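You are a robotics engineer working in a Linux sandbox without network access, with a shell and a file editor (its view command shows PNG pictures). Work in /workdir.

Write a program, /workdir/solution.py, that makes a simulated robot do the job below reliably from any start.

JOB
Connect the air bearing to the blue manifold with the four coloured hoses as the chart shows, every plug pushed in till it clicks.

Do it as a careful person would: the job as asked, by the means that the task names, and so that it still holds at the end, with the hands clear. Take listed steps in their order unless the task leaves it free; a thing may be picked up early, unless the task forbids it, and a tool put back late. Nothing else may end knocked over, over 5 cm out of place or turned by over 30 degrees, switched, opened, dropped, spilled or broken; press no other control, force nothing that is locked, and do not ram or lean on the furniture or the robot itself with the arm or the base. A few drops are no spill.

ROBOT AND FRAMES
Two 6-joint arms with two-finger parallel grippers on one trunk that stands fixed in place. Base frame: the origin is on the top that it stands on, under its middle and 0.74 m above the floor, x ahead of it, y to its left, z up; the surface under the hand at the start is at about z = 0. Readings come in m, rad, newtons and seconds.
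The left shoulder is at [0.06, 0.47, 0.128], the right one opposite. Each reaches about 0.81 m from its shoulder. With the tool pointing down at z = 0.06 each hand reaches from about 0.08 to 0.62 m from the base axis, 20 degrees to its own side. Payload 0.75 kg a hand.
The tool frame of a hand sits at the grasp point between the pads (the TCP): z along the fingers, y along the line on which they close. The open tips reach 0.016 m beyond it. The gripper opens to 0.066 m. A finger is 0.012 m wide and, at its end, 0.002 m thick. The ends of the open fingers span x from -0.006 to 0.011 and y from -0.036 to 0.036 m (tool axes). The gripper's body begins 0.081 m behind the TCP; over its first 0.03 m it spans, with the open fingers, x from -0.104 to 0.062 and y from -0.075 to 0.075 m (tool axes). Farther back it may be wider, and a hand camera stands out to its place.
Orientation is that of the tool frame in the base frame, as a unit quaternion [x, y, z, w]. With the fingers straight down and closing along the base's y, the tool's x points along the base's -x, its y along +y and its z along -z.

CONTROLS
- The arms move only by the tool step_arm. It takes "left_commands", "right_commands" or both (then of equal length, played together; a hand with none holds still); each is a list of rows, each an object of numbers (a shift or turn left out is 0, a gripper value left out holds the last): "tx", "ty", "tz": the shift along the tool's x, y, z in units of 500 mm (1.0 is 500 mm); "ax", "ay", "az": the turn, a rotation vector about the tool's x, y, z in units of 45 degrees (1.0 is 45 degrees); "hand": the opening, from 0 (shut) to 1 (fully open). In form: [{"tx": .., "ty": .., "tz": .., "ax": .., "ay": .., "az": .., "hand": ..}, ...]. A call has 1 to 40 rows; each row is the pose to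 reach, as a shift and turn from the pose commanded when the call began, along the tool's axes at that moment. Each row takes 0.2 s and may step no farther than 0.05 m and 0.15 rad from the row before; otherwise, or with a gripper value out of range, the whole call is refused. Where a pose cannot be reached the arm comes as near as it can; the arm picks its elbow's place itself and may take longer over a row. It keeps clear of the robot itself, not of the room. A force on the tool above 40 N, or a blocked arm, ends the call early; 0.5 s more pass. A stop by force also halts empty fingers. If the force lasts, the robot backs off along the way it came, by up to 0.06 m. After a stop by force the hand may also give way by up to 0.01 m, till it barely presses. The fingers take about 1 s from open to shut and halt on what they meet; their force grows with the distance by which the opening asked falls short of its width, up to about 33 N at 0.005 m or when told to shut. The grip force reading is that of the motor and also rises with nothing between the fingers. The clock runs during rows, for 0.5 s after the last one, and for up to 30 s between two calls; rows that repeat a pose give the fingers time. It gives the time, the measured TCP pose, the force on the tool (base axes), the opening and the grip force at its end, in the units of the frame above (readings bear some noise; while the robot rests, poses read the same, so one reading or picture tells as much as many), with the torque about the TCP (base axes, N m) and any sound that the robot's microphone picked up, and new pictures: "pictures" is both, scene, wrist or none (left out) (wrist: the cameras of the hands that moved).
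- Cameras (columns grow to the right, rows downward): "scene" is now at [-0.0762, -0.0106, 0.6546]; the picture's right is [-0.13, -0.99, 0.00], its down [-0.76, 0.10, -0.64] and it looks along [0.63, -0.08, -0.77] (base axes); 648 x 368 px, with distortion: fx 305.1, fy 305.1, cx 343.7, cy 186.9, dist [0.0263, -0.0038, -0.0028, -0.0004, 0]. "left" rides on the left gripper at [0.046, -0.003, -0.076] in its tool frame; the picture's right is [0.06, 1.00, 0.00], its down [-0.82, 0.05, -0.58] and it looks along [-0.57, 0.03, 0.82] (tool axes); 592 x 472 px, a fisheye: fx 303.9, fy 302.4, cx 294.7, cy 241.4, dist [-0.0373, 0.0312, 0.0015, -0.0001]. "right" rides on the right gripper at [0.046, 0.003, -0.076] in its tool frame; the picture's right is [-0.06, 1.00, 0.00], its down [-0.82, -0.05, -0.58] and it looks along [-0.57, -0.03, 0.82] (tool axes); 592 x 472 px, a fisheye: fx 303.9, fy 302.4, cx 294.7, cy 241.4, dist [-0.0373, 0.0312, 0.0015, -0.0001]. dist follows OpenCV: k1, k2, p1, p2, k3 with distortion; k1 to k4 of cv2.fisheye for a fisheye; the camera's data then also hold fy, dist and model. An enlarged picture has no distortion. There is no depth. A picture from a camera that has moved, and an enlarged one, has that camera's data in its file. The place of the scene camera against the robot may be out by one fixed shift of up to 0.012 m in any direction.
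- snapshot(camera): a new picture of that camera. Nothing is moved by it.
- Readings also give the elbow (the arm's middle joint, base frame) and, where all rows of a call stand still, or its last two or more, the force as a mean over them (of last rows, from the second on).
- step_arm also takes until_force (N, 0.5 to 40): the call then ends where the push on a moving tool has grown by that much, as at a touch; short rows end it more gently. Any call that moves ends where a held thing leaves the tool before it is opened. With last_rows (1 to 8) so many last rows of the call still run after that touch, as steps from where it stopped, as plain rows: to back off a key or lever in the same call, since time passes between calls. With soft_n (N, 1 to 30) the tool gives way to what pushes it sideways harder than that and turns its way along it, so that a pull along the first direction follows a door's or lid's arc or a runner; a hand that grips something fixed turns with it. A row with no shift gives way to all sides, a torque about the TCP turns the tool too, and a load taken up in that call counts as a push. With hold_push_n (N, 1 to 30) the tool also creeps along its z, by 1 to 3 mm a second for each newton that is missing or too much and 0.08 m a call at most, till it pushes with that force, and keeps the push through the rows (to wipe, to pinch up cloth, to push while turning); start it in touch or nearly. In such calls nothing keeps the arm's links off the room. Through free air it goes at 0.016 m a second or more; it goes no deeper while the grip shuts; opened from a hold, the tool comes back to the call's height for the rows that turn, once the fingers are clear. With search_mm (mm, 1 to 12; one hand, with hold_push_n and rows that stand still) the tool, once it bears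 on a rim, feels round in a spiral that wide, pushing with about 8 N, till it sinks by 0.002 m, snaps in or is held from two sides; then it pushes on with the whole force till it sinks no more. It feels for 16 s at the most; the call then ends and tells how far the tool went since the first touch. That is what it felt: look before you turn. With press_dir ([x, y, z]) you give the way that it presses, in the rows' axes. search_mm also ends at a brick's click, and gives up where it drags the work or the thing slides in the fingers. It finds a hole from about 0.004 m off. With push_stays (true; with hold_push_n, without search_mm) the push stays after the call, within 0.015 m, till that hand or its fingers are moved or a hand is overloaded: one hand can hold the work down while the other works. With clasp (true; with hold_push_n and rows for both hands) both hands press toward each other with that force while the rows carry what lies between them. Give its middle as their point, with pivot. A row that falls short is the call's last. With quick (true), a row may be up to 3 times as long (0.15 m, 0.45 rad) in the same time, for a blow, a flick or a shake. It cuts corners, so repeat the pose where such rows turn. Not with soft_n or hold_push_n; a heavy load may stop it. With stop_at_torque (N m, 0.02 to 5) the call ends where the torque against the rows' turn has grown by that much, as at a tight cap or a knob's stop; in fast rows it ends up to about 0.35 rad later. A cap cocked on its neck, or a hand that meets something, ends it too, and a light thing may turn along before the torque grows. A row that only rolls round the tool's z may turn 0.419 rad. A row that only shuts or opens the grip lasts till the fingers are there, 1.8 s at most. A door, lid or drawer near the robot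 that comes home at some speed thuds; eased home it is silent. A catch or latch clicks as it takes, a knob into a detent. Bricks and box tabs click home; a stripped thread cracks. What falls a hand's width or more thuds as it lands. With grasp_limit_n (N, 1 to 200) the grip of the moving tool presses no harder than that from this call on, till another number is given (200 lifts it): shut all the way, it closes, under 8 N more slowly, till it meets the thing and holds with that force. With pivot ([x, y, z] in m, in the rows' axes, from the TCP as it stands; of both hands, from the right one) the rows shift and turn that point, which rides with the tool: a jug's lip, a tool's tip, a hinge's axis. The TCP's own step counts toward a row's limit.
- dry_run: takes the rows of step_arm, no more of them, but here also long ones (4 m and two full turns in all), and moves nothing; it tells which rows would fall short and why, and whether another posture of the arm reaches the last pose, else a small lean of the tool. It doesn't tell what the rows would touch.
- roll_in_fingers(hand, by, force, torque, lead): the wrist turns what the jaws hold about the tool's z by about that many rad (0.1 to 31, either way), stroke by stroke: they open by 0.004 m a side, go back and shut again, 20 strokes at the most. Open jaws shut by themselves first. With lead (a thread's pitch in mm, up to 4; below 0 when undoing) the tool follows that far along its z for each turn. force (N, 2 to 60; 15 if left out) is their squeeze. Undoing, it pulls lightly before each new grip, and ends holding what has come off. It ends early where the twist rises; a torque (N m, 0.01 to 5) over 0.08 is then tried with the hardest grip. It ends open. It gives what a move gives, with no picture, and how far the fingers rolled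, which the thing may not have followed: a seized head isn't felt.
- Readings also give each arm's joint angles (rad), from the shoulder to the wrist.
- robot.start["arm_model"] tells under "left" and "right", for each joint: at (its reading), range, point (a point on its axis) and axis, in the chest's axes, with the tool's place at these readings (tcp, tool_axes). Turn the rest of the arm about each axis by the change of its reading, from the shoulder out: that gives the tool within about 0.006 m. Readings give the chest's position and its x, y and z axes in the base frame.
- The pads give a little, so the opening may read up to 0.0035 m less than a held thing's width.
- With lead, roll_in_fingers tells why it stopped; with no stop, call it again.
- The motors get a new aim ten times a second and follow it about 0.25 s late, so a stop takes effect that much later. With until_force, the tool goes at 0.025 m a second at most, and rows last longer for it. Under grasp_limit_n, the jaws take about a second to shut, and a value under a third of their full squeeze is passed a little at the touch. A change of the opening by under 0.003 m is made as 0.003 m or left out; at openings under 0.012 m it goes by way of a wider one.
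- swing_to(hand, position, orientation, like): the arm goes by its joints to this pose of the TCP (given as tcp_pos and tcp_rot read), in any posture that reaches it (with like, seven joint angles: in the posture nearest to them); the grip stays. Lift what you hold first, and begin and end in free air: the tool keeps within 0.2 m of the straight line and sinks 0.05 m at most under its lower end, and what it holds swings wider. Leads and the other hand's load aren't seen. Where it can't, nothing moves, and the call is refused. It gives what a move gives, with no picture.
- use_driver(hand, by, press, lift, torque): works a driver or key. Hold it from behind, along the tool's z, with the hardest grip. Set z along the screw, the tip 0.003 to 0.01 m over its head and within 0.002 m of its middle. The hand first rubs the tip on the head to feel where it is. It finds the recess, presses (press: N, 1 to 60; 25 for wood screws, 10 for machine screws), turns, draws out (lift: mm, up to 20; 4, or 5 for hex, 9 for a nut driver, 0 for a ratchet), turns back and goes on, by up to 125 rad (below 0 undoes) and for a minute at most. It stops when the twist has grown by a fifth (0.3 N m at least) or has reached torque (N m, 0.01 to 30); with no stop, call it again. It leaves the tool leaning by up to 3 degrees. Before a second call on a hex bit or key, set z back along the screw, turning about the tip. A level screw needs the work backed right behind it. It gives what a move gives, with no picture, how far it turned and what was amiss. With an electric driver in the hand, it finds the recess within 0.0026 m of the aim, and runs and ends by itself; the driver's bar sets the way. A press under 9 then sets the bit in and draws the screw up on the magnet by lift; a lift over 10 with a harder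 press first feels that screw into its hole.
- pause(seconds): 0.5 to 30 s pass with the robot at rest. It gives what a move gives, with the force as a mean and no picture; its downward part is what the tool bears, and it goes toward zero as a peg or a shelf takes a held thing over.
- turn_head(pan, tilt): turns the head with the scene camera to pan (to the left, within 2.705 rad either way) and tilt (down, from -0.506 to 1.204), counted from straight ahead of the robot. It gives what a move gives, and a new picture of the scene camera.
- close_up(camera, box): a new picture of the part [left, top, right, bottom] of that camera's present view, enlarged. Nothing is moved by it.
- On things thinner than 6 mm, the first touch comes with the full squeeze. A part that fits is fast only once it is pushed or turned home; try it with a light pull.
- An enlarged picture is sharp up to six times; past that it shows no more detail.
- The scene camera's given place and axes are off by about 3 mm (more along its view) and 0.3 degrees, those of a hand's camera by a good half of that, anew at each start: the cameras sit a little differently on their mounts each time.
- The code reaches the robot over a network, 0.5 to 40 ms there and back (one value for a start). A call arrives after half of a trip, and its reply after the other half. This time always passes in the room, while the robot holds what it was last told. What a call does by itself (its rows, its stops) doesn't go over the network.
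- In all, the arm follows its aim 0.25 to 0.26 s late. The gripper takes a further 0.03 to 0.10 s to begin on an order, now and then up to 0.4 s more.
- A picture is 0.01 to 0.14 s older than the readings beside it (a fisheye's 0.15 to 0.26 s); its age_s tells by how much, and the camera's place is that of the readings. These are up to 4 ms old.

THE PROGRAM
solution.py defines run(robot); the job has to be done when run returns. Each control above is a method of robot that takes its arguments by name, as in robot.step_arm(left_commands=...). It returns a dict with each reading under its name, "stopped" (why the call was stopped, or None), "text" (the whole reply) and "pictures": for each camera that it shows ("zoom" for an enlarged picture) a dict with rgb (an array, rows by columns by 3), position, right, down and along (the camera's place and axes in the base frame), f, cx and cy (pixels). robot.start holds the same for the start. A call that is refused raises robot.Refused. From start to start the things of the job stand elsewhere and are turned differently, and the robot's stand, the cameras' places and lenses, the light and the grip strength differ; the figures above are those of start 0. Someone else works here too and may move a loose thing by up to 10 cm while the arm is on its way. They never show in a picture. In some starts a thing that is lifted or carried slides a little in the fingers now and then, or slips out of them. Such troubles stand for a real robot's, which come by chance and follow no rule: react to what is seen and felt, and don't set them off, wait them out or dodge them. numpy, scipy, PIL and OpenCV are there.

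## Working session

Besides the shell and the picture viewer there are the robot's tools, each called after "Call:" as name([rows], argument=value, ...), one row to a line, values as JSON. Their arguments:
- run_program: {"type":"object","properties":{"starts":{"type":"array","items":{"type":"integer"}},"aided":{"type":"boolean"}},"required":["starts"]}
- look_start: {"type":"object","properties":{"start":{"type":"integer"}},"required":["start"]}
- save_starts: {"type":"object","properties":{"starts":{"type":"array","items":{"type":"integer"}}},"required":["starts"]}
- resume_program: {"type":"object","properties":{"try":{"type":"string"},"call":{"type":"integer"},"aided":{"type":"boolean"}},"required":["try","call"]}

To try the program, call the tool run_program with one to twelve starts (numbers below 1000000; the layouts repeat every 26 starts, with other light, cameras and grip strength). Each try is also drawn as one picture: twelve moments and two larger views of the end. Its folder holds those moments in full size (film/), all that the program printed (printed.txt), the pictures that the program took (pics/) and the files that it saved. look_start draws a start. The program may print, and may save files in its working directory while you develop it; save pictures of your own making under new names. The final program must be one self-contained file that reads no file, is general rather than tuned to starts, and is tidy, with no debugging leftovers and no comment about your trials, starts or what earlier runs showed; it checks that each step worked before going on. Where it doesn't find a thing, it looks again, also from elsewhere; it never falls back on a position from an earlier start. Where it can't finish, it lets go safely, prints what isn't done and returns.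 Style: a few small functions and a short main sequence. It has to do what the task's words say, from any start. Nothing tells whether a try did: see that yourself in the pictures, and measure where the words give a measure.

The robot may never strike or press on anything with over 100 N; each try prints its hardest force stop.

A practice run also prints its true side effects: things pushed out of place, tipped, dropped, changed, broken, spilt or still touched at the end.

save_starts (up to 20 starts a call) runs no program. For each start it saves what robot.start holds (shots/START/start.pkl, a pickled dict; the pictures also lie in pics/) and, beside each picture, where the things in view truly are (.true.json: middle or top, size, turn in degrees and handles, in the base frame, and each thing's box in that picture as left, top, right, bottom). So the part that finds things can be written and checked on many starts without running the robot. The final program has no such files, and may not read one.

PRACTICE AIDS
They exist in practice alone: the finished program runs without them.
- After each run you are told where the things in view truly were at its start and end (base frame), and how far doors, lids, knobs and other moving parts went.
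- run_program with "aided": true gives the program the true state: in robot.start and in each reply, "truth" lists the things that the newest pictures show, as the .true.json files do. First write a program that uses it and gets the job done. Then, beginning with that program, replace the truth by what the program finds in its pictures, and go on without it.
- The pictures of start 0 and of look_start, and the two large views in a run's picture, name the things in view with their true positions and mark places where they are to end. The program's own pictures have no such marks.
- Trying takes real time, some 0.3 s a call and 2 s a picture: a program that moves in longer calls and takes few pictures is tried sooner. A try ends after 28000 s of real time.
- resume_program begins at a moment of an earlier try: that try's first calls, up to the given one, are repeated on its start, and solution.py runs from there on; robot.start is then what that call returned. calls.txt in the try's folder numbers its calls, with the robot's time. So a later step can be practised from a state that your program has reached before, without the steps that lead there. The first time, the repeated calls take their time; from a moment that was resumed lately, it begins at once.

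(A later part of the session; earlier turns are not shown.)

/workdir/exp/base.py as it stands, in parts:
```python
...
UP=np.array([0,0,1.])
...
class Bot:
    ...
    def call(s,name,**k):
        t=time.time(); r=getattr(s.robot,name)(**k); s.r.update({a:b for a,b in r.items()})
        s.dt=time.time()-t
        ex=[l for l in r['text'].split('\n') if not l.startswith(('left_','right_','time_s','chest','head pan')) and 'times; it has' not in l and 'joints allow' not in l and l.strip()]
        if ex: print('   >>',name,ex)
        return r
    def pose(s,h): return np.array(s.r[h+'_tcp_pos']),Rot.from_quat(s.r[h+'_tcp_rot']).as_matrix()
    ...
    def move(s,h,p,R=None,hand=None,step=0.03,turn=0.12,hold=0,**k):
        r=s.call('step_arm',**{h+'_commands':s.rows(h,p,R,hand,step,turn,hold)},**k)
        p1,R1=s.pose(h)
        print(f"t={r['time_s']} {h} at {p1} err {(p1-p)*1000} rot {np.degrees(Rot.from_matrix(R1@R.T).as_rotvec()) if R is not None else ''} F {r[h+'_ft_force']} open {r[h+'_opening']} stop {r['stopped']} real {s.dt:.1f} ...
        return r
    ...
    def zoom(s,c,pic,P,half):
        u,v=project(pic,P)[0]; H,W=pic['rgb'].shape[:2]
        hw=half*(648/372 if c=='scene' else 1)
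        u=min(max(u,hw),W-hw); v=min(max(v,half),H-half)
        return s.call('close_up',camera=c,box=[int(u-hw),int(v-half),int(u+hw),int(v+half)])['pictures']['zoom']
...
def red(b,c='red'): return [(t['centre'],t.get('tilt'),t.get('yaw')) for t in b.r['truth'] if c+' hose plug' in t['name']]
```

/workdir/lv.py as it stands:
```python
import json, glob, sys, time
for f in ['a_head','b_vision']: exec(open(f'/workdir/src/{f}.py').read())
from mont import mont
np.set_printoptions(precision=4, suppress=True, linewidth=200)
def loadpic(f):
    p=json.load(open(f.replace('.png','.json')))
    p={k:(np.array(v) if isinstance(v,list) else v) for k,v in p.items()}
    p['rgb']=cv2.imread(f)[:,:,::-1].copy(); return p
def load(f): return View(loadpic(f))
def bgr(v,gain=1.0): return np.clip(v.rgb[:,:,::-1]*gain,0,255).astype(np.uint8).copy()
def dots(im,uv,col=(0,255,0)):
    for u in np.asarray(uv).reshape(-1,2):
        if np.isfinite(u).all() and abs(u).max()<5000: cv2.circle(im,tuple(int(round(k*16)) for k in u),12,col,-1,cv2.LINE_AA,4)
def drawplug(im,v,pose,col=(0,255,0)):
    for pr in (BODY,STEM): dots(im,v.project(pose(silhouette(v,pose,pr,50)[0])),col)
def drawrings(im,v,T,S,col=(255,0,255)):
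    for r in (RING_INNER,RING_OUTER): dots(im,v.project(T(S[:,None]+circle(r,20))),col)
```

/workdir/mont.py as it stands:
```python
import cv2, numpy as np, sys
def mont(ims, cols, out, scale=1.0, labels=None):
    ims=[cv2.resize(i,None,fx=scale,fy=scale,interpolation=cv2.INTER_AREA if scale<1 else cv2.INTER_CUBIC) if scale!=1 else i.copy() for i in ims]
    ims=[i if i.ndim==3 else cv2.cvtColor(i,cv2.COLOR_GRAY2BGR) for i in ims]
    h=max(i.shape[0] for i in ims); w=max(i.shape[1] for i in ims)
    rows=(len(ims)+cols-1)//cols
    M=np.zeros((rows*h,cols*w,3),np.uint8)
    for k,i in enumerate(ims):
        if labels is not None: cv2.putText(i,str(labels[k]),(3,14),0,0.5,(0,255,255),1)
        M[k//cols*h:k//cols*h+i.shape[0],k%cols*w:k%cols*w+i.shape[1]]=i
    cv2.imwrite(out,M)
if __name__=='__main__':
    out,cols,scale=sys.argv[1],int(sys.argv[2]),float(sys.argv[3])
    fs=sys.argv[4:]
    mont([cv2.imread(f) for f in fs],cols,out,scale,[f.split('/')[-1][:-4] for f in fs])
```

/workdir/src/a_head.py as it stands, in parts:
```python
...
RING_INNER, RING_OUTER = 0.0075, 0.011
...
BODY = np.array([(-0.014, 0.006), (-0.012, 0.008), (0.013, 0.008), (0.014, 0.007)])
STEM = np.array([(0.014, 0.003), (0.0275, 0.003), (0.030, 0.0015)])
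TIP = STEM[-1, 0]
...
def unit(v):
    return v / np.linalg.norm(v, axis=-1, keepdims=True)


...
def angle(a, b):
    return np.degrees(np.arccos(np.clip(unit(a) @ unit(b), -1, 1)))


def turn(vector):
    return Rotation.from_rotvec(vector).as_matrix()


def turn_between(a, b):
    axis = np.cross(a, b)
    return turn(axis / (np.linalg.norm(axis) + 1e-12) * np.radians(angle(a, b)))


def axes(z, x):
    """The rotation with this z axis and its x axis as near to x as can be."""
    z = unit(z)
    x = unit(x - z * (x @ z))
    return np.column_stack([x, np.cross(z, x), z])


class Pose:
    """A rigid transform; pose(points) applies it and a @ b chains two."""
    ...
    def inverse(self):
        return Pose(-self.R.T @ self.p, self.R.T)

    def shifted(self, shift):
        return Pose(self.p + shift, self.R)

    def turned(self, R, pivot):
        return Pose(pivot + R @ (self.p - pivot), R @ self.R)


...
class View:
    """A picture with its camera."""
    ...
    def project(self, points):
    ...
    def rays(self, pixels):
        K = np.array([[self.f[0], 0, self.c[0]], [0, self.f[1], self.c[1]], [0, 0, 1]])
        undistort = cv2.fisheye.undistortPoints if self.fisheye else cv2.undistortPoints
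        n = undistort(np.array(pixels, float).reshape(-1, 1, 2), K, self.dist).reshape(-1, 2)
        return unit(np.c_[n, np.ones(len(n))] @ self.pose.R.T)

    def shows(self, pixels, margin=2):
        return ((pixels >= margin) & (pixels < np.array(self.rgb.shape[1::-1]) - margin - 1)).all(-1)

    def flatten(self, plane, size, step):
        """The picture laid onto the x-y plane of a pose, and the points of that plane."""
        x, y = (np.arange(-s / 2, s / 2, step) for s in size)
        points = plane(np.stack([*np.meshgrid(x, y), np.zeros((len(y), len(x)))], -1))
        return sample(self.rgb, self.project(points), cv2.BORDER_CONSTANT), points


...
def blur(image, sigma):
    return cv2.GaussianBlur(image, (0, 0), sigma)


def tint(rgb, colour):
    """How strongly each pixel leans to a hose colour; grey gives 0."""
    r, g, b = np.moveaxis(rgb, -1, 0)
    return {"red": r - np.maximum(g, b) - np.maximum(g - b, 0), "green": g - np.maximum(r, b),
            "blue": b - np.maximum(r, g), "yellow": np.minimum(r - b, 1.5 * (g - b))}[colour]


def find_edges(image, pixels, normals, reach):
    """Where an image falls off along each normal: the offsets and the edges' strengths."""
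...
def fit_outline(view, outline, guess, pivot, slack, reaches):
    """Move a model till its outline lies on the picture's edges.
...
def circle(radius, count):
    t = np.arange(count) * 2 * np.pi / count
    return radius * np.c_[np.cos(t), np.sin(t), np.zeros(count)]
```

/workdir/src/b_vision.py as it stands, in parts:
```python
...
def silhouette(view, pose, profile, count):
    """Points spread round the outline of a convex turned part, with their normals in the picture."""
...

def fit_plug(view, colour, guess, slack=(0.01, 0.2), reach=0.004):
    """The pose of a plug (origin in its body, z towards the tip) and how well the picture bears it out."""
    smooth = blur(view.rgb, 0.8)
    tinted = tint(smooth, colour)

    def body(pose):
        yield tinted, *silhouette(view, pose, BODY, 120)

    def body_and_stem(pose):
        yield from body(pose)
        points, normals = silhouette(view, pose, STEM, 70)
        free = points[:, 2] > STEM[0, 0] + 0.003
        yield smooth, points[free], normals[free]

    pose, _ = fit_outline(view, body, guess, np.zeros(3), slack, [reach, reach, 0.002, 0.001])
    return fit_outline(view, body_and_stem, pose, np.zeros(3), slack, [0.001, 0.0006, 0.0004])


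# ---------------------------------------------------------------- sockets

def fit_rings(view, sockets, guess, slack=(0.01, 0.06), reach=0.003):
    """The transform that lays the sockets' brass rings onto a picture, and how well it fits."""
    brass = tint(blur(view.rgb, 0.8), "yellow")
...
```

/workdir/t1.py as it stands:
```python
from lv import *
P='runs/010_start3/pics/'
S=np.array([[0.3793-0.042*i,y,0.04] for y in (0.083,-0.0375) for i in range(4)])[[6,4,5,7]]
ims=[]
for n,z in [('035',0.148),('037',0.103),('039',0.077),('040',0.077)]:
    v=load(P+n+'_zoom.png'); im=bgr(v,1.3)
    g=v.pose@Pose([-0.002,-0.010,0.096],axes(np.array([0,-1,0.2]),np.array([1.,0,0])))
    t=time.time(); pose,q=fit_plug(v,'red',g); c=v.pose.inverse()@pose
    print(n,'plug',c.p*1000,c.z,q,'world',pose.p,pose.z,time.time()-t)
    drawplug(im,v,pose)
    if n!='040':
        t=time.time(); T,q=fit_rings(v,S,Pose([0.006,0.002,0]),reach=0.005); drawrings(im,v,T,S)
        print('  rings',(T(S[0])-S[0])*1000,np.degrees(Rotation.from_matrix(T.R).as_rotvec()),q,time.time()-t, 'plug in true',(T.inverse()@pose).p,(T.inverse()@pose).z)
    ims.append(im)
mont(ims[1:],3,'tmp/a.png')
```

View /workdir/tmp/a.png

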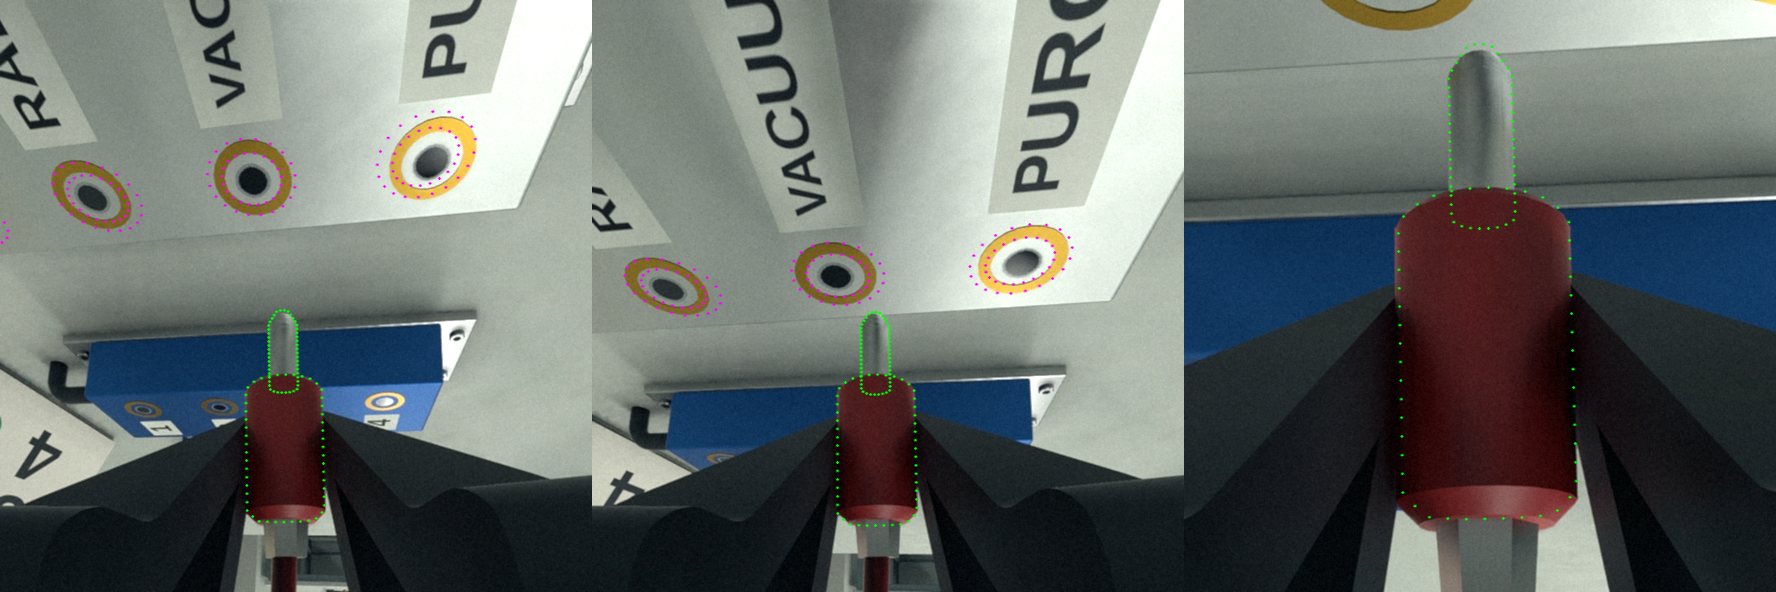

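```bash
cd /workdir; cat > exp/e7.py <<'E'
def run(robot):
    b=Bot(robot)
    print(b.r['right_opening'])
    b.call('close_up',camera='right',box=[215,100,375,260])
    p,R=b.pose('right')
    b.move('right',p-R[:,2]*0.012-R[:,0]*0.012,R,pictures='wrist',hold=3)
    b.call('close_up',camera='right',box=[215,110,375,270])
E
cat exp/base.py exp/e7.py > solution.py; cat runs/010_start3/calls.txt | tail -19 | tr '\n' ';'
python3 - <<'E'
from lv import *
v=load('runs/004_start0/pics/001_zoom.png')
for c in [(0.2613,-0.0399),(0.3033,-0.04),(0.2613,0.08)]:
    im,P=v.flatten(Pose([*c,0.04]),(0.03,0.03),0.0001)
    r=np.linalg.norm(P[...,:2]-c,axis=-1); t=tint(im,'yellow'); g=im.mean(2)
    k=(r/0.00025).astype(int).ravel(); pr=np.bincount(k,t.ravel())/np.bincount(k); pg=np.bincount(k,g.ravel())/np.bincount(k)
    print(np.round(pr[20:50]).astype(int)); print(np.round(pg[8:26]).astype(int))
E
```

```text
17 26.5 s step_arm;18 28.5 s pause;19 28.6 s snapshot;20 28.6 s close_up;21 31.6 s pause;22 31.7 s snapshot;23 35.0 s step_arm;24 37.8 s step_arm;25 39.7 s step_arm;26 41.1 s step_arm;27 43.0 s step_arm;28 44.7 s step_arm;29 44.8 s close_up;30 46.1 s step_arm;31 46.2 s close_up;32 47.3 s step_arm;33 47.4 s close_up;34 47.4 s close_up;35 47.5 s close_up;[-4 -3  0  3  9 16 24 33 41 49 54 57 57 56 51 45 37 28 20 12  6  1 -1 -3 -4 -4 -4 -4 -4 -4]
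[ 26  25  23  26  37  59  81  96 102 104 103 104 104 104 105 106 105  99]
[-2 -1  2  6 12 19 27 35 43 50 55 58 59 57 53 47 39 31 23 15  9  4  1 -1 -2 -2 -3 -3 -3 -3]
[ 25  24  23  25  37  58  79  95 103 106 106 106 106 106 107 108 106  99]
[-65 -65 -61 -53 -41 -25  -7  11  28  42  51  56  57  55  47  36  21   3 -16 -33 -48 -59 -67 -71 -74 -75 -76 -76 -76 -76]
[26 25 25 28 39 62 84 93 86 72 60 55 54 55 55 54 54 57]
```

Call:
resume_program(try="010_start3", call=25, aided=false)

```text
start 3: the program ran to its end; ended at 41 s after 3 calls; force stops 0; side effects: ab red b is still touched; picture: runs/011_start3/film.png
truly, at the start (base frame, m): blue test hose middle [0.378, 0.299, 0.004]; blue hose plug middle [0.334, 0.213, 0.008], turned 160.0 degrees; blue hose plug middle [0.398, 0.204, 0.008], turned 171.0 degrees; yellow test hose middle [0.287, -0.353, 0.004]; yellow hose plug middle [0.256, -0.262, 0.008], turned 177.0 degrees; yellow hose plug middle [0.32, -0.262, 0.008], turned 4.0 degrees; red test hose middle [0.182, 0.305, 0.004]; red hose plug middle [0.203, 0.21, 0.008], turned 33.0 degrees; red hose plug middle [0.257, 0.244, 0.008], turned -150.0 degrees; green test hose middle [0.416, -0.349, 0.004]; green hose plug middle [0.367, -0.266, 0.008], turned -173.0 degrees; green hose plug middle [0.43, -0.254, 0.008], turned -176.0 degrees; hose chart middle [0.58, 0.006, 0.133], turned -85.0 degrees
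truly, at the end (base frame, m): blue test hose middle [0.378, 0.299, 0.004]; blue hose plug middle [0.334, 0.213, 0.008], turned 160.0 degrees; blue hose plug middle [0.398, 0.204, 0.008], turned 171.0 degrees; yellow test hose middle [0.287, -0.353, 0.004]; yellow hose plug middle [0.256, -0.262, 0.008], turned 177.0 degrees; yellow hose plug middle [0.32, -0.262, 0.008], turned 4.0 degrees; red test hose middle [0.283, -0.007, 0.319]; red hose plug middle [0.245, -0.032, 0.168], turned 121.0 degrees; red hose plug middle [0.275, -0.006, 0.477], turned 121.0 degrees; green test hose middle [0.416, -0.349, 0.004]; green hose plug middle [0.367, -0.266, 0.008], turned -173.0 degrees; green hose plug middle [0.43, -0.254, 0.008], turned -176.0 degrees; hose chart middle [0.58, 0.006, 0.133], turned -85.0 degrees
0.0659
t=41.1 right at [ 0.2468 -0.031   0.1986] err [-0.3216 -1.2272 -0.8668] rot [0.0962 0.0554 0.0242] F [-3.8, -9.5, -4.9] open 0.0659 stop None real 1.8
```

```bash
cd /workdir; ls runs/011_start3/pics/ | tr '\n' ' '; sed -i 's/RING_INNER, RING_OUTER = .*/RING_INNER, RING_OUTER = 0.0065, 0.0095/' src/a_head.py
cat > t2.py <<'E'
from lv import *
import lv
fs=sorted(glob.glob('runs/011_start3/pics/*zoom.png'))
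ims=[]
for f,y in zip(fs,(-0.005,-0.002)):
    v=load(f); im=bgr(v,1.3)
    t=tint(blur(v.rgb,2),'red')>15; d=cv2.distanceTransform(t.astype(np.uint8),cv2.DIST_L2,5); m=d>0.8*d.max(); ys,xs=np.nonzero(m)
    c=v.pose.p+v.rays([xs.mean(),ys.mean()])[0]*0.008*v.f[0]/d.max()
    g=Pose(c,axes(np.array([-0.27,-0.17,-0.95]),np.array([1.,0,0])))
    pose,q=fit_plug(v,'red',g); print(pose.p,pose.z,q)
    drawplug(im,v,pose); ims.append(im)
    # unwrap into the plug's own side plane
    n=unit(np.cross(pose.z,np.cross(v.pose.p-pose.p,pose.z)))
    fl,P=v.flatten(Pose(pose.p,axes(n,np.cross(pose.z,n))),(0.03,0.0592),0.0001)
    fl=np.clip(fl[:,:,::-1]*1.3,0,255).astype(np.uint8).copy()
    for k in range(6,592,50): cv2.line(fl,(0,k-10),(12,k-10),(0,255,0))
    ims.append(fl)
mont([ims[0],ims[2]],2,'tmp/a.png')
E
python3 t2.py
```

```text
034_right.json 034_right.png 034_scene.json 034_scene.png 035_zoom.json 035_zoom.png 036_right.json 036_right.png 037_zoom.json 037_zoom.png [ 0.2405 -0.0339  0.1751] [-0.3536 -0.1973 -0.9144] 0.7158395648002625
[ 0.2391 -0.0332  0.1754] [-0.3232 -0.1474 -0.9348] 0.716010570526123
```

View /workdir/tmp/a.png

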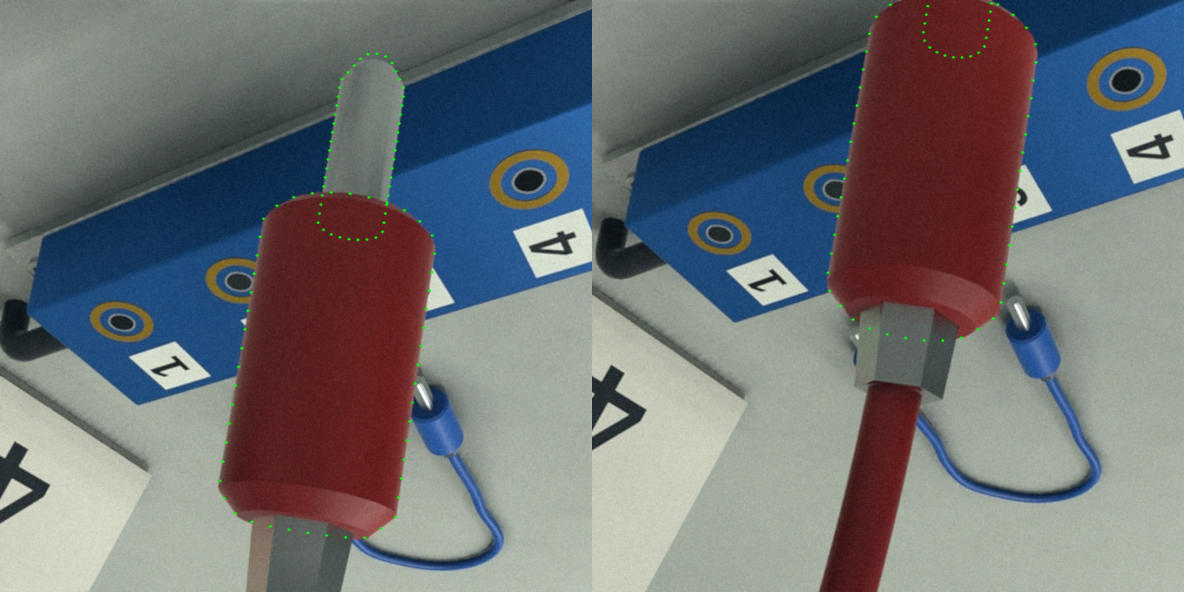

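```bash
cd /workdir; cat > t3.py <<'E'
from lv import *
def prof(q):
    L,rc,rr,fc,fr,sl,tc,tr,sr=q/1000
    return np.array([(-L/2,rr),(-L/2+rc,.008),(L/2-fc,.008),(L/2,fr)]),np.array([(L/2,sr),(L/2+sl-tc,sr),(L/2+sl,tr)])
items=[]
v=load('runs/011_start3/pics/035_zoom.png'); items.append((v,'red',Pose([0.2405,-0.0339,0.1751],axes(np.array([-0.3536,-0.1973,-0.9144]),UP))))
v=load('runs/011_start3/pics/037_zoom.png'); items.append((v,'red',Pose([0.2391,-0.0332,0.1754],axes(np.array([-0.3232,-0.1474,-0.9348]),UP))))
v=load('runs/010_start3/pics/040_zoom.png'); items.append((v,'red',v.pose@Pose([0.0007,-0.015,0.0935],axes(np.array([-0.02,-1,0.06]),np.array([1.,0,0])))))
v=load('runs/004_start0/pics/005_zoom.png')
for u,w in [((310,192),(460,210)),((300,479),(430,493))]:
    d=v.rays([u,w]); P=v.pose.p+d*((0.008-v.pose.p[2])/d[:,2:])
    items.append((v,'green',fit_plug(v,'green',Pose(P[0],axes(P[1]-P[0],UP)))[0]))
q=np.array([28,2,6,1,7,16,2.5,1.5,3.]); X=np.zeros((len(items),6))
def pts(pr): return np.concatenate([circle(r,96)+UP*h for h,r in pr])
def place(i,x): return items[i][2].turned(turn(x[3:]),items[i][2].p).shifted(x[:3])
for it in range(8):
    obs=[]
    for i,(v,col,_) in enumerate(items):
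        pose=place(i,X[i]); sm=blur(v.rgb,0.8)
        for k,pr in enumerate(prof(q)):
            px=v.project(pose(pts(pr))); c=cv2.convexHull(px.astype(np.float32),returnPoints=False)[:,0]; c=np.r_[c,c[:1]]
            sd=np.diff(px[c],axis=0); Ln=np.r_[0,np.cumsum(np.linalg.norm(sd,axis=1))]; at=np.arange(1,Ln[-1],3.); j=np.searchsorted(Ln,at)-1; f=((at-Ln[j])/(Ln[j+1]-Ln[j]))[:,None]
            nr=unit(sd[j,::-1]*[1,-1]); P=pts(pr)[c[j]]*(1-f)+pts(pr)[c[j+1]]*f; uv=v.project(pose(P))
            side=unit(np.cross(UP,pose.inverse()(v.pose.p)))
            ok=v.shows(uv,6)&((P[:,2]>q[0]/2000+0.003) if k else ~((P[:,2]<-0.011)&(abs(P@side)<0.005)))
            if not ok.any(): continue
            off,st=find_edges(sm if k else tint(sm,col),uv[ok],nr[ok],8 if it<4 else 4)
            obs.append((i,k,c[j][ok],c[j+1][ok],f[ok],nr[ok],uv[ok]+nr[ok]*off[:,None],np.clip(st/5-0.4,0,1)))
    def res(z):
        pr=[pts(p) for p in prof(z[:9])]; XX=z[9:].reshape(-1,6)
        return np.concatenate([((items[i][0].project(place(i,XX[i])(pr[k][a]*(1-f)+pr[k][b]*f))-e)*n).sum(1)*w for i,k,a,b,f,n,e,w in obs]+[(z[:9]-q)*0.5,XX.ravel()*5])
    s=least_squares(res,np.r_[q,X.ravel()],loss='cauchy',f_scale=0.7,x_scale=np.r_[np.ones(9),np.tile([.001]*3+[.03]*3,len(items))]); q=s.x[:9]; X=s.x[9:].reshape(-1,6)
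    print(q,np.median(abs(s.fun)))
for i in range(len(items)): print(place(i,X[i]).p,place(i,X[i]).z,(items[i][0].pose.inverse()@place(i,X[i])).p)
E
python3 t3.py
```

```text
[28.1012  2.0792  5.9025  1.1025  6.8845 15.7523  1.5985  1.7968  3.0413] 0.1682881577351097
[28.0918  2.0725  5.9103  1.1118  6.8626 15.5886  1.4701  2.058   3.0442] 0.15082078446121477
[28.081   2.1001  5.8944  1.1297  6.8486 15.5735  1.5356  2.0401  3.0416] 0.15058204784179582
[28.0877  2.1142  5.8778  1.1068  6.886  15.6181  1.5219  2.0564  3.0468] 0.15308966491186188
[28.0256  2.1002  5.8908  1.1599  6.8182 15.4392  1.5144  2.0562  3.043 ] 0.08090733879590045
[28.0344  2.0854  5.9099  1.1409  6.8248 15.5391  1.5312  2.0641  3.0452] 0.06554603538991191
[28.0038  2.072   5.914   1.1313  6.8421 15.5891  1.5259  2.0723  3.0509] 0.06107202420218641
[28.0351  2.0855  5.9144  1.1144  6.8456 15.6318  1.5159  2.0854  3.0546] 0.060559324712118
[ 0.2403 -0.0343  0.1754] [-0.3314 -0.1632 -0.9293] [ 0.0029 -0.0138  0.0907]
[ 0.2391 -0.0332  0.1754] [-0.3317 -0.1609 -0.9296] [ 0.0042 -0.0294  0.0946]
[ 0.293  -0.0404  0.0855] [-0.0364 -0.0536 -0.9979] [ 0.0006 -0.0149  0.0926]
[ 0.354  -0.216   0.0029] [ 0.196   0.9803 -0.0258] [-0.0462 -0.0975  0.303 ]
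[ 0.4174 -0.2283 -0.0042] [ 0.1973  0.98   -0.0243] [-0.055  -0.0487  0.3449]
```

```bash
cd /workdir; sed -i 's/^STEM = .*/STEM = np.array([(0.014, 0.003), (0.0283, 0.003), (0.0298, 0.002)])/' src/a_head.py
python3 - <<'E'
s=open('src/b_vision.py').read()
a=s.index("def fit_plug"); b=s.index("# ---------------------------------------------------------------- sockets")
s=s[:a]+'''def fit_plug(view, colour, guess, slack=(0.01, 0.2), reach=0.004):
    """The pose of a plug (origin in its body, z towards the tip) and how well the picture bears it out."""
    smooth = blur(view.rgb, 0.8)
    tinted, even = tint(smooth, colour), 20 * np.sqrt(smooth + 5)

    def body(pose, image=tinted):
        points, normals = silhouette(view, pose, BODY, 120)
        eye = pose.inverse()(view.pose.p)
        behind = (points[:, 2] * eye[2] > 0) & (np.abs(points @ unit(np.cross(UP, eye))) < 0.005)
        yield image, points[~behind], normals[~behind]

    def body_and_stem(pose):
        yield from body(pose, np.dstack([even, 2 * tinted]))
        points, normals = silhouette(view, pose, STEM, 70)
        free = points[:, 2] > STEM[0, 0] + 0.003
        yield even, points[free], normals[free]

    pose, _ = fit_outline(view, body, guess, np.zeros(3), slack, [reach, reach, 0.002, 0.001])
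    return fit_outline(view, body_and_stem, pose, np.zeros(3), slack, [0.001, 0.0006, 0.0004, 0.0003])


'''+s[b:]
s+='''

def spot_rings(view, plane, size):
    """Middles of the ring-like brass marks on a plane, the clearest first."""
    step = 0.0007
    flat, points = view.flatten(plane, size, step)
    flat = blur(flat, 0.8)
    brass = np.clip(tint(flat, "yellow") / (flat.mean(2) + 15) - 0.05, 0, 0.3)
    y, x = np.mgrid[-22:23, -22:23] * step
    r, sector = np.hypot(x, y), (np.arctan2(y, x) * 3 / np.pi + 3).astype(int) % 6

    def mean(region):
        return cv2.filter2D(brass, -1, (region / region.sum()).astype(np.float32))

    arcs = np.sort([mean((r > RING_INNER) & (r < RING_OUTER) & (sector == k)) for k in range(6)], axis=0)
    score = arcs[:4].mean(0) - mean(r < 0.004) - mean((r > 0.012) & (r < 0.015))
    peaks = (score > 0.03) & (score >= cv2.dilate(score, np.ones((31, 31), np.uint8)))
    return points[peaks][np.argsort(-score[peaks])]


def match_rings(view, sockets, guess):
    """Turn the guessed transform about the camera so that most sockets fall on rings in the picture."""
    eye, best = view.pose.p, (0, guess)
    spots = spot_rings(view, guess @ Pose(sockets.mean(0)), (0.3, 0.3))
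    for spot in spots[:12]:
        for socket in guess(sockets):
            off = angle(socket - eye, spot - eye)
            if off < 10:
                pose = guess.turned(turn_between(socket - eye, spot - eye), eye)
                gaps = np.linalg.norm(pose(sockets)[:, None] - (eye + unit(spots - eye) * np.linalg.norm(
                    pose(sockets) - eye, axis=1)[:, None, None]), axis=2).min(1)
                best = max(best, (np.exp(-(gaps / 0.012) ** 2).sum() - off / 12, pose), key=lambda b: b[0])
    return best[1]
'''
open('src/b_vision.py','w').write(s)
E
sed -i 's/T,q=fit_rings(v,S,Pose(\[0.006,0.002,0\]),reach=0.005)/T,q=fit_rings(v,S,match_rings(v,S,Pose()))/; s/ims\[1:\]/ims[:3]/' t1.py; python3 t1.py
```

```text
035 plug [  0.4085 -14.2215  91.0354] [-0.013  -0.9935  0.113 ] 0.6774193644523621 world [ 0.2938 -0.0408  0.1582] [-0.0443 -0.0574 -0.9974] 0.14533162117004395
  rings [-2.1297  0.6987  0.3189] [1.886  2.2704 0.533 ] 0.1428571492433548 0.1861402988433838 plug in true [ 0.2913 -0.0376  0.1579] [-0.0055 -0.0899 -0.9959]
037 plug [  0.4338 -14.2268  90.8565] [-0.0163 -0.9928  0.1188] 0.650451123714447 world [ 0.2929 -0.042   0.1129] [-0.0337 -0.0335 -0.9989] 0.12922310829162598
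  rings [ 3.2372 -0.3429  2.0318] [ 1.5428  0.6137 -1.24  ] 0.1145833358168602 0.17817950248718262 plug in true [ 0.289  -0.0399  0.1109] [-0.022  -0.061  -0.9979]
039 plug [  0.4553 -14.2148  91.0088] [-0.0113 -0.9921  0.1252] 0.6456871628761292 world [ 0.2928 -0.0419  0.0864] [-0.0409 -0.0403 -0.9984] 0.1163170337677002
  rings [ 5.8208 -1.5685  1.1234] [ 2.3651  0.7488 -1.8173] 0.1614583283662796 0.17247366905212402 plug in true [ 0.2865 -0.0387  0.0853] [-0.0259 -0.0825 -0.9963]
040 plug [  0.4885 -14.0801  90.4911] [-0.0141 -0.9912  0.1319] 0.5720351934432983 world [ 0.2927 -0.0423  0.0866] [-0.0367 -0.0344 -0.9987] 0.11625266075134277
```

View /workdir/tmp/a.png

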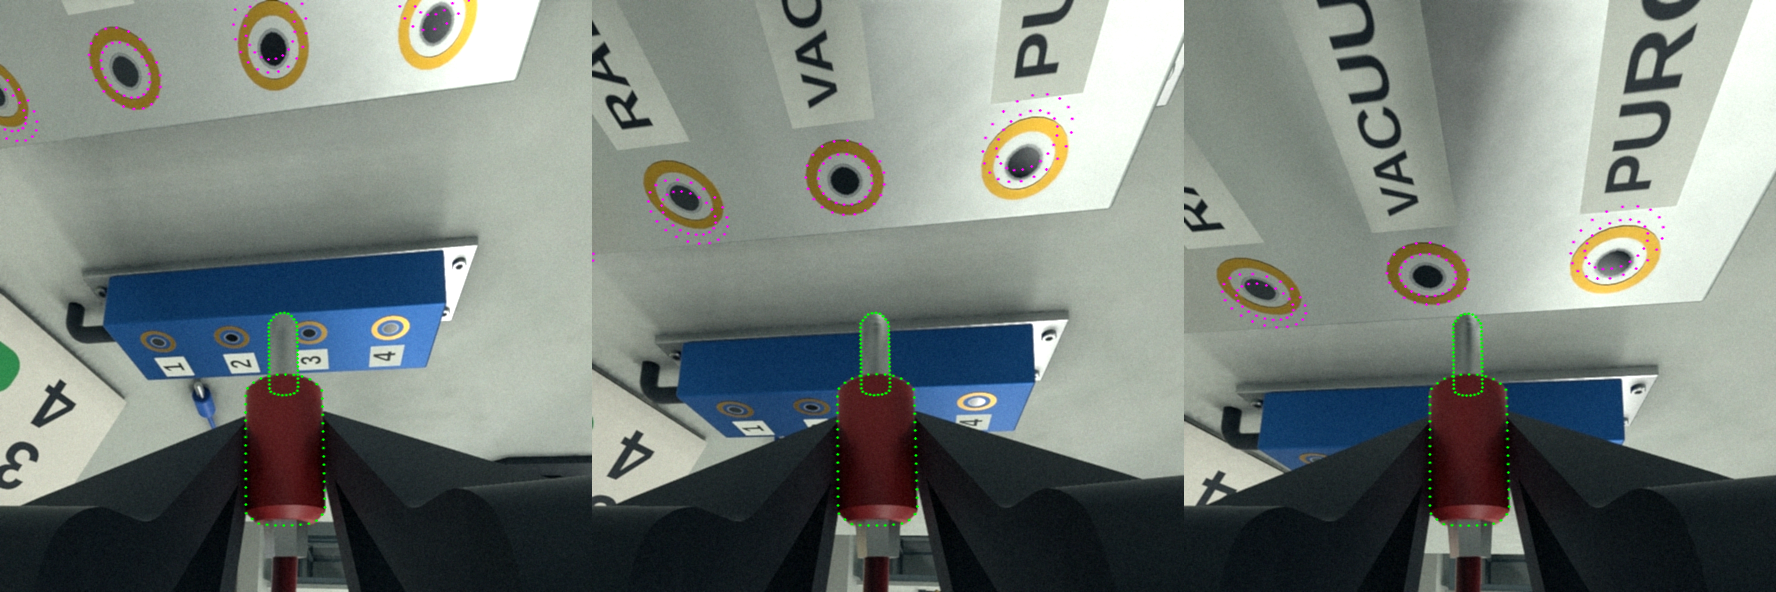

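```bash
cd /workdir; python3 - <<'E'
s=open('src/b_vision.py').read()
a=s.index("def match_rings")
s=s[:a]+'''def match_rings(view, sockets, guess, slack=(0.008, 0.06)):
    """The transform near the guess that puts most sockets on ring-like marks in the picture."""
    eye, best, sigma = view.pose.p, (0, guess), np.repeat(slack, 3)
    rays = unit(spot_rings(view, guess @ Pose(sockets.mean(0)), (0.3, 0.3))[:12] - eye)

    def place(x):
        return guess.turned(turn(x[3:]), eye).shifted(x[:3])

    def gaps(x):
        return np.cross((place(x)(sockets) - eye)[:, None], rays)

    for ray in rays:
        for socket in guess(sockets):
            if angle(socket - eye, ray) < 10:
                x = np.r_[0, 0, 0, np.cross(unit(socket - eye), ray)]
                for limit in (0.014, 0.008, 0.003):
                    sizes = np.linalg.norm(gaps(x), axis=2)
                    pairs = (sizes < limit) & (sizes == sizes.min(1, keepdims=True))
                    x = least_squares(lambda x: np.r_[gaps(x)[pairs].ravel() / 0.001, x / sigma], x, x_scale=sigma).x
                best = max(best, (pairs.sum() - 0.15 * np.sum((x / sigma) ** 2), place(x)), key=lambda b: b[0])
    return best[1]
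'''
open('src/b_vision.py','w').write(s)
E
python3 t1.py
```

```text
035 plug [  0.4085 -14.2215  91.0354] [-0.013  -0.9935  0.113 ] 0.6774193644523621 world [ 0.2938 -0.0408  0.1582] [-0.0443 -0.0574 -0.9974] 0.1384432315826416
  rings [-2.2947  3.9068  2.3215] [ 2.2228  3.971  -4.4219] 0.43877550959587097 0.19684219360351562 plug in true [ 0.2885 -0.0405  0.1558] [ 0.0308 -0.0966 -0.9949]
037 plug [  0.4338 -14.2268  90.8565] [-0.0163 -0.9928  0.1188] 0.650451123714447 world [ 0.2929 -0.042   0.1129] [-0.0337 -0.0335 -0.9989] 0.12515473365783691
  rings [3.3798 0.3515 1.2912] [ 2.3962  3.6483 -4.9165] 0.5052083134651184 0.18665528297424316 plug in true [ 0.2853 -0.04    0.1113] [ 0.0346 -0.0752 -0.9966]
039 plug [  0.4553 -14.2148  91.0088] [-0.0113 -0.9921  0.1252] 0.6456871628761292 world [ 0.2928 -0.0419  0.0864] [-0.0409 -0.0403 -0.9984] 0.11611056327819824
  rings [ 5.8989 -1.4905  1.1062] [ 3.0211  3.5656 -5.2602] 0.4375 0.18735790252685547 plug in true [ 0.2843 -0.0389  0.0848] [ 0.0274 -0.0935 -0.9952]
040 plug [  0.4885 -14.0801  90.4911] [-0.0141 -0.9912  0.1319] 0.5720351934432983 world [ 0.2927 -0.0423  0.0866] [-0.0367 -0.0344 -0.9987] 0.11945652961730957
```

```bash
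cd /workdir; cat > t4.py <<'E'
from lv import *
P='runs/010_start3/pics/'
S=np.array([[0.3793-0.042*i,y,0.04] for y in (0.083,-0.0375) for i in range(4)])[[6,5,7]]
for n in ['035','037','039']:
    v=load(P+n+'_zoom.png'); T,q=fit_rings(v,S,match_rings(v,S,Pose()))
    brass=tint(blur(v.rgb,0.8),'yellow')
    c=circle(1,32)
    x=np.r_[np.zeros(6),RING_OUTER,RING_INNER]
    pl=lambda x:T.turned(turn(x[3:6]),T(S[0])).shifted(x[:3])
    for it in range(3):
        obs=[]
        for k,sg in ((6,1),(7,-1)):
            px=v.project(pl(x)(S[:,None]+c*x[k])); nr=unit((np.roll(px,-1,1)-np.roll(px,1,1))[...,::-1]*[1,-1]); nr*=np.sign((nr*(px-px.mean(1,keepdims=True))).sum(-1,keepdims=True))*sg
            px=px.reshape(-1,2); nr=nr.reshape(-1,2); off,st=find_edges(brass,px,nr,5); obs.append((k,nr,px+nr*off[:,None],v.shows(px,6)*(st>3)))
        s=least_squares(lambda x:np.concatenate([((v.project(pl(x)(S[:,None]+c*x[k])).reshape(-1,2)-e)*nr).sum(1)*w for k,nr,e,w in obs]),x,x_scale=[.001]*3+[.02]*3+[.001]*2,loss='cauchy',f_scale=0.5); x=s.x
    print(q,x*1000,np.median(abs(s.fun)),np.degrees(Rotation.from_matrix(pl(x).R).as_rotvec()),(pl(x)(S[0])-S[0])*1000)
E
python3 t4.py
```

```text
0.38235294818878174 [ 0.0255 -0.1025  0.0283 18.8947  0.4955  1.7085  9.4064  6.7608] 0.05851640057580061 [ 2.8868  3.9642 -4.324 ] [-2.2386  3.725   2.4378]
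0.5052083134651184 [ 0.0573 -0.1637  0.126   5.2663  2.2955  1.4882  9.4214  6.7314] 0.08231163713746045 [ 2.6893  3.7945 -4.8246] [3.4371 0.1878 1.4172]
0.4375 [-0.0068  0.0056 -0.029  -8.2129  0.4465  2.8665  9.4201  6.7213] 0.08982821328954084 [ 2.5447  3.5736 -5.1112] [ 5.8921 -1.4849  1.0772]
```

```bash
cd /workdir; sed -i 's/RING_INNER, RING_OUTER = .*/RING_INNER, RING_OUTER = 0.00673, 0.00942/' src/a_head.py
cat > exp/bot.py <<'E'
import time
np.set_printoptions(precision=3, suppress=True, linewidth=200)
Rot=Rotation; hdir=heading; frame=lambda z,x:axes(np.array(z,float),np.array(x,float))
E
sed -n '/^class Bot/,/def snap/p' exp/base.py >> exp/bot.py; sed -n '/^def tool/,$p' exp/base.py >> exp/bot.py
cat >> exp/bot.py <<'E'
class Ins:
    def __init__(s,b,h,col,S): s.b,s.h,s.col,s.S=b,h,col,S; s.T=None; s.plug=Pose([0.0004,-0.0142,0.091],axes(np.array([0,-1,0.12]),np.array([1.,0,0])))
    def look(s,box=[160,0,440,280]):
        b=s.b; v=View(b.call('close_up',camera=s.h,box=box)['pictures']['zoom'])
        pl,q=fit_plug(v,s.col,v.pose@s.plug); s.plug=v.pose.inverse()@pl
        T,q2=fit_rings(v,s.S,match_rings(v,s.S,Pose()) if s.T is None else v.pose@s.E@v.pose.inverse()); s.T=T; s.E=v.pose.inverse()@T@v.pose
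        w=T.inverse()@pl; s.tip=w(UP*TIP)-s.S[0]; s.ax=w.z; s.tipread=pl(UP*TIP)
        print('   tip',s.tip*1000,'tilt',np.degrees(s.ax[:2]),'q %.2f %.2f'%(q,q2),'inhand',s.plug.p*1000,s.plug.z,'E',np.degrees(Rotation.from_matrix(T.R).as_rotvec()))
    def go(s,h,rot=True,**k):
        p,R=s.b.pose(s.h); P=Pose(p,R)
        if rot: P=P.turned(turn_between(s.ax,-UP),s.tipread)
        P=P.shifted(UP*h-s.tip); return s.b.move(s.h,P.p,P.R,**k)
E
cat > exp/e8.py <<'E'
def run(robot):
    b=Bot(robot)
    S=np.array([[0.3793-0.042*i,y,0.04] for y in (0.083,-0.0375) for i in range(4)])[[6,4,5,7]]
    I=Ins(b,'right','red',S); I.look()
    for h in [0.012,0.008,0.005,0.003,0.003]:
        I.go(h,step=0.005,hold=2); I.look()
    for k in range(8):
        p,R=b.pose('right'); b.move('right',p-UP*0.004,R,step=0.002,hold=2); I.look(); print(red(b))
E
cat src/a_head.py src/b_vision.py exp/bot.py exp/e8.py > solution.py
```

```text
(no output)
```

Call:
resume_program(try="010_start3", call=35, aided=true)

```text
start 3: the program ran to its end; ended at 69 s after 27 calls; force stops 0; side effects: ab red a is still touched; ab red b is still touched; picture: runs/012_start3/film.png
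truly, at the start (base frame, m): blue test hose middle [0.378, 0.299, 0.004]; blue hose plug middle [0.334, 0.213, 0.008], turned 160.0 degrees; blue hose plug middle [0.398, 0.204, 0.008], turned 171.0 degrees; yellow test hose middle [0.287, -0.353, 0.004]; yellow hose plug middle [0.256, -0.262, 0.008], turned 177.0 degrees; yellow hose plug middle [0.32, -0.262, 0.008], turned 4.0 degrees; red test hose middle [0.182, 0.305, 0.004]; red hose plug middle [0.203, 0.21, 0.008], turned 33.0 degrees; red hose plug middle [0.257, 0.244, 0.008], turned -150.0 degrees; green test hose middle [0.416, -0.349, 0.004]; green hose plug middle [0.367, -0.266, 0.008], turned -173.0 degrees; green hose plug middle [0.43, -0.254, 0.008], turned -176.0 degrees; hose chart middle [0.58, 0.006, 0.133], turned -85.0 degrees
truly, at the end (base frame, m): blue test hose middle [0.378, 0.299, 0.004]; blue hose plug middle [0.334, 0.213, 0.008], turned 160.0 degrees; blue hose plug middle [0.398, 0.204, 0.008], turned 171.0 degrees; yellow test hose middle [0.287, -0.353, 0.004]; yellow hose plug middle [0.256, -0.262, 0.008], turned 177.0 degrees; yellow hose plug middle [0.32, -0.262, 0.008], turned 4.0 degrees; red test hose middle [0.3, 0.035, 0.202]; red hose plug middle [0.299, -0.032, 0.053], turned 146.0 degrees; red hose plug middle [0.286, 0.088, 0.354], turned 121.0 degrees; green test hose middle [0.416, -0.349, 0.004]; green hose plug middle [0.367, -0.266, 0.008], turned -173.0 degrees; hose chart middle [0.58, 0.006, 0.133], turned -85.0 degrees
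0.354], 178, 121.0)]
t=58.4 right at [ 0.307 -0.042  0.076] err [ 0.1 -0.3  1.1] rot [ 0.168 -0.128 -0.145] F [1.8, -0.8, 5.7] open 0.0147 stop None real 2.2
   tip [-0.112 -0.078 -2.963] tilt [ 0.331 -0.503] q 0.60 0.74 inhand [  0.469 -14.154  90.902] [-0.021 -0.993  0.116] E [ 2.26   3.53  -5.197]
[([0.299, -0.035, 0.059], 1, 146.0), ([0.286, 0.088, 0.354], 178, 121.0)]
t=60.2 right at [ 0.308 -0.041  0.074] err [0.4 1.1 1.7] rot [ 0.196  0.164 -0.009] F [-2.6, -5.2, 8.5] open 0.0146 stop None real 2.1
   tip [ 0.12   0.123 -5.132] tilt [ 0.699 -2.18 ] q 0.61 0.73 inhand [  0.53  -14.098  90.978] [-0.035 -0.996  0.084] E [ 2.251  3.535 -5.268]
[([0.299, -0.034, 0.057], 1, 145.0), ([0.286, 0.088, 0.354], 178, 121.0)]
t=61.9 right at [ 0.308 -0.04   0.073] err [0.2 1.1 3. ] rot [ 0.35  -0.11  -0.222] F [-3.2, -4.9, 11.8] open 0.0146 stop None real 2.2
   tip [ 0.325  1.518 -6.003] tilt [ 1.044 -2.267] q 0.62 0.73 inhand [  0.579 -14.026  91.147] [-0.041 -0.996  0.078] E [ 2.25   3.551 -5.211]
[([0.299, -0.033, 0.056], 4, 145.0), ([0.286, 0.088, 0.354], 178, 121.0)]
t=63.7 right at [ 0.308 -0.039  0.071] err [0.1 0.8 1.5] rot [ 0.244 -0.131  0.037] F [-3.4, -6.3, 13.7] open 0.0146 stop None real 2.4
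   tip [ 0.145  0.334 -8.049] tilt [ 0.414 -6.189] q 0.56 0.68 inhand [  0.588 -13.868  91.159] [-0.038 -0.999  0.003] E [ 2.205  3.525 -5.246]
[([0.299, -0.033, 0.054], 7, 145.0), ([0.286, 0.088, 0.354], 178, 121.0)]
t=65.4 right at [ 0.308 -0.039  0.07 ] err [0.1 0.1 3.8] rot [ 0.394 -0.069  0.058] F [-3.6, -6.5, 16.6] open 0.0146 stop None real 1.9
   tip [ 0.104 -0.592 -7.887] tilt [ 0.282 -7.742] q 0.54 0.69 inhand [  0.526 -13.719  90.77 ] [-0.038 -0.999 -0.032] E [ 2.202  3.556 -5.217]
[([0.299, -0.033, 0.054], 7, 145.0), ([0.286, 0.088, 0.354], 178, 121.0)]
t=67.2 right at [ 0.308 -0.039  0.07 ] err [0.1 0.2 3.7] rot [ 0.427 -0.112 -0.04 ] F [-5.4, -9.9, 20.2] open 0.0147 stop None real 1.8
   tip [-0.05  -0.997 -7.934] tilt [-0.121 -9.331] q 0.49 0.70 inhand [  0.522 -13.696  90.84 ] [-0.033 -0.997 -0.068] E [ 2.212  3.558 -5.217]
[([0.299, -0.032, 0.053], 8, 145.0), ([0.286, 0.088, 0.354], 178, 121.0)]
t=68.9 right at [ 0.309 -0.038  0.069] err [0.7 0.7 2.9] rot [ 0.313 -0.141 -0.142] F [-7.2, -11.6, 21.8] open 0.0147 stop None real 2.2
   tip [-0.151 -1.409 -7.617] tilt [-0.685 -9.162] q 0.51 0.67 inhand [  0.439 -12.524  89.406] [-0.023 -0.997 -0.074] E [ 2.169  3.555 -5.282]
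[([0.299, -0.032, 0.053], 8, 146.0), ([0.286, 0.088, 0.354], 178, 121.0)]
```

```bash
cd /workdir; cat $(ls -d runs/* | tail -1)/printed.txt | grep -v '^\[(' | cut -c1-220
```

```text
   tip [-10.21   -4.521  15.254] tilt [ 1.555 -4.641] q 0.66 0.88 inhand [  0.405 -14.117  90.694] [-0.011 -0.992  0.127] E [ 2.433  3.601 -5.094]
t=49.4 right at [ 0.305 -0.04   0.091] err [-0.445  0.667 -0.764] rot [-0.001 -0.067 -0.105] F [2.8, 1.9, 2.7] open 0.0147 stop None real 2.6
   tip [-2.205  1.493 10.89 ] tilt [-0.228  0.27 ] q 0.62 0.82 inhand [  0.371 -14.093  90.413] [-0.011 -0.991  0.134] E [ 2.407  3.729 -5.249]
t=50.8 right at [ 0.306 -0.04   0.088] err [-1.254  0.914 -0.032] rot [0.001 0.009 0.335] F [-2.1, -1.1, 2.8] open 0.0147 stop None real 1.9
   tip [-1.458  1.049  8.154] tilt [0.086 0.108] q 0.67 0.82 inhand [  0.414 -14.187  90.657] [-0.013 -0.991  0.135] E [ 2.351  3.582 -5.153]
t=52.2 right at [ 0.308 -0.041  0.085] err [ 0.485 -0.023  0.356] rot [ 0.095 -0.233 -0.067] F [-1.1, -0.9, 3.3] open 0.0147 stop None real 1.7
   tip [ 0.668 -0.04   5.397] tilt [ 0.136 -0.398] q 0.63 0.74 inhand [  0.416 -14.127  90.656] [-0.014 -0.992  0.126] E [ 2.317  3.562 -5.14 ]
t=53.5 right at [ 0.308 -0.041  0.084] err [0.678 0.823 1.215] rot [-0.133  0.017 -0.188] F [0.7, 1.7, 4.4] open 0.0147 stop None real 1.6
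   tip [0.385 0.669 4.371] tilt [-0.191  0.182] q 0.62 0.80 inhand [  0.371 -14.028  90.407] [-0.011 -0.991  0.131] E [ 2.283  3.55  -5.187]
t=54.9 right at [ 0.307 -0.041  0.082] err [-0.089 -0.152 -0.046] rot [ 0.084  0.306 -0.034] F [1.2, 1.5, 4.4] open 0.0147 stop None real 1.4
   tip [-0.263 -0.123  2.883] tilt [-0.019 -0.694] q 0.63 0.79 inhand [  0.454 -14.181  90.845] [-0.017 -0.993  0.116] E [ 2.262  3.57  -5.147]
t=56.6 right at [ 0.307 -0.042  0.079] err [ 0.  -0.3  0.9] rot [ 0.102 -0.048 -0.113] F [1.7, 0.5, 4.3] open 0.0147 stop None real 2.1
   tip [-0.153 -0.041 -0.283] tilt [ 0.104 -0.565] q 0.63 0.77 inhand [  0.449 -14.141  90.788] [-0.018 -0.993  0.117] E [ 2.227  3.555 -5.164]
t=58.4 right at [ 0.307 -0.042  0.076] err [ 0.1 -0.3  1.1] rot [ 0.168 -0.128 -0.145] F [1.8, -0.8, 5.7] open 0.0147 stop None real 2.2
   tip [-0.112 -0.078 -2.963] tilt [ 0.331 -0.503] q 0.60 0.74 inhand [  0.469 -14.154  90.902] [-0.021 -0.993  0.116] E [ 2.26   3.53  -5.197]
t=60.2 right at [ 0.308 -0.041  0.074] err [0.4 1.1 1.7] rot [ 0.196  0.164 -0.009] F [-2.6, -5.2, 8.5] open 0.0146 stop None real 2.1
   tip [ 0.12   0.123 -5.132] tilt [ 0.699 -2.18 ] q 0.61 0.73 inhand [  0.53  -14.098  90.978] [-0.035 -0.996  0.084] E [ 2.251  3.535 -5.268]
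t=61.9 right at [ 0.308 -0.04   0.073] err [0.2 1.1 3. ] rot [ 0.35  -0.11  -0.222] F [-3.2, -4.9, 11.8] open 0.0146 stop None real 2.2
   tip [ 0.325  1.518 -6.003] tilt [ 1.044 -2.267] q 0.62 0.73 inhand [  0.579 -14.026  91.147] [-0.041 -0.996  0.078] E [ 2.25   3.551 -5.211]
t=63.7 right at [ 0.308 -0.039  0.071] err [0.1 0.8 1.5] rot [ 0.244 -0.131  0.037] F [-3.4, -6.3, 13.7] open 0.0146 stop None real 2.4
   tip [ 0.145  0.334 -8.049] tilt [ 0.414 -6.189] q 0.56 0.68 inhand [  0.588 -13.868  91.159] [-0.038 -0.999  0.003] E [ 2.205  3.525 -5.246]
t=65.4 right at [ 0.308 -0.039  0.07 ] err [0.1 0.1 3.8] rot [ 0.394 -0.069  0.058] F [-3.6, -6.5, 16.6] open 0.0146 stop None real 1.9
   tip [ 0.104 -0.592 -7.887] tilt [ 0.282 -7.742] q 0.54 0.69 inhand [  0.526 -13.719  90.77 ] [-0.038 -0.999 -0.032] E [ 2.202  3.556 -5.217]
t=67.2 right at [ 0.308 -0.039  0.07 ] err [0.1 0.2 3.7] rot [ 0.427 -0.112 -0.04 ] F [-5.4, -9.9, 20.2] open 0.0147 stop None real 1.8
   tip [-0.05  -0.997 -7.934] tilt [-0.121 -9.331] q 0.49 0.70 inhand [  0.522 -13.696  90.84 ] [-0.033 -0.997 -0.068] E [ 2.212  3.558 -5.217]
t=68.9 right at [ 0.309 -0.038  0.069] err [0.7 0.7 2.9] rot [ 0.313 -0.141 -0.142] F [-7.2, -11.6, 21.8] open 0.0147 stop None real 2.2
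   tip [-0.151 -1.409 -7.617] tilt [-0.685 -9.162] q 0.51 0.67 inhand [  0.439 -12.524  89.406] [-0.023 -0.997 -0.074] E [ 2.169  3.555 -5.282]
```

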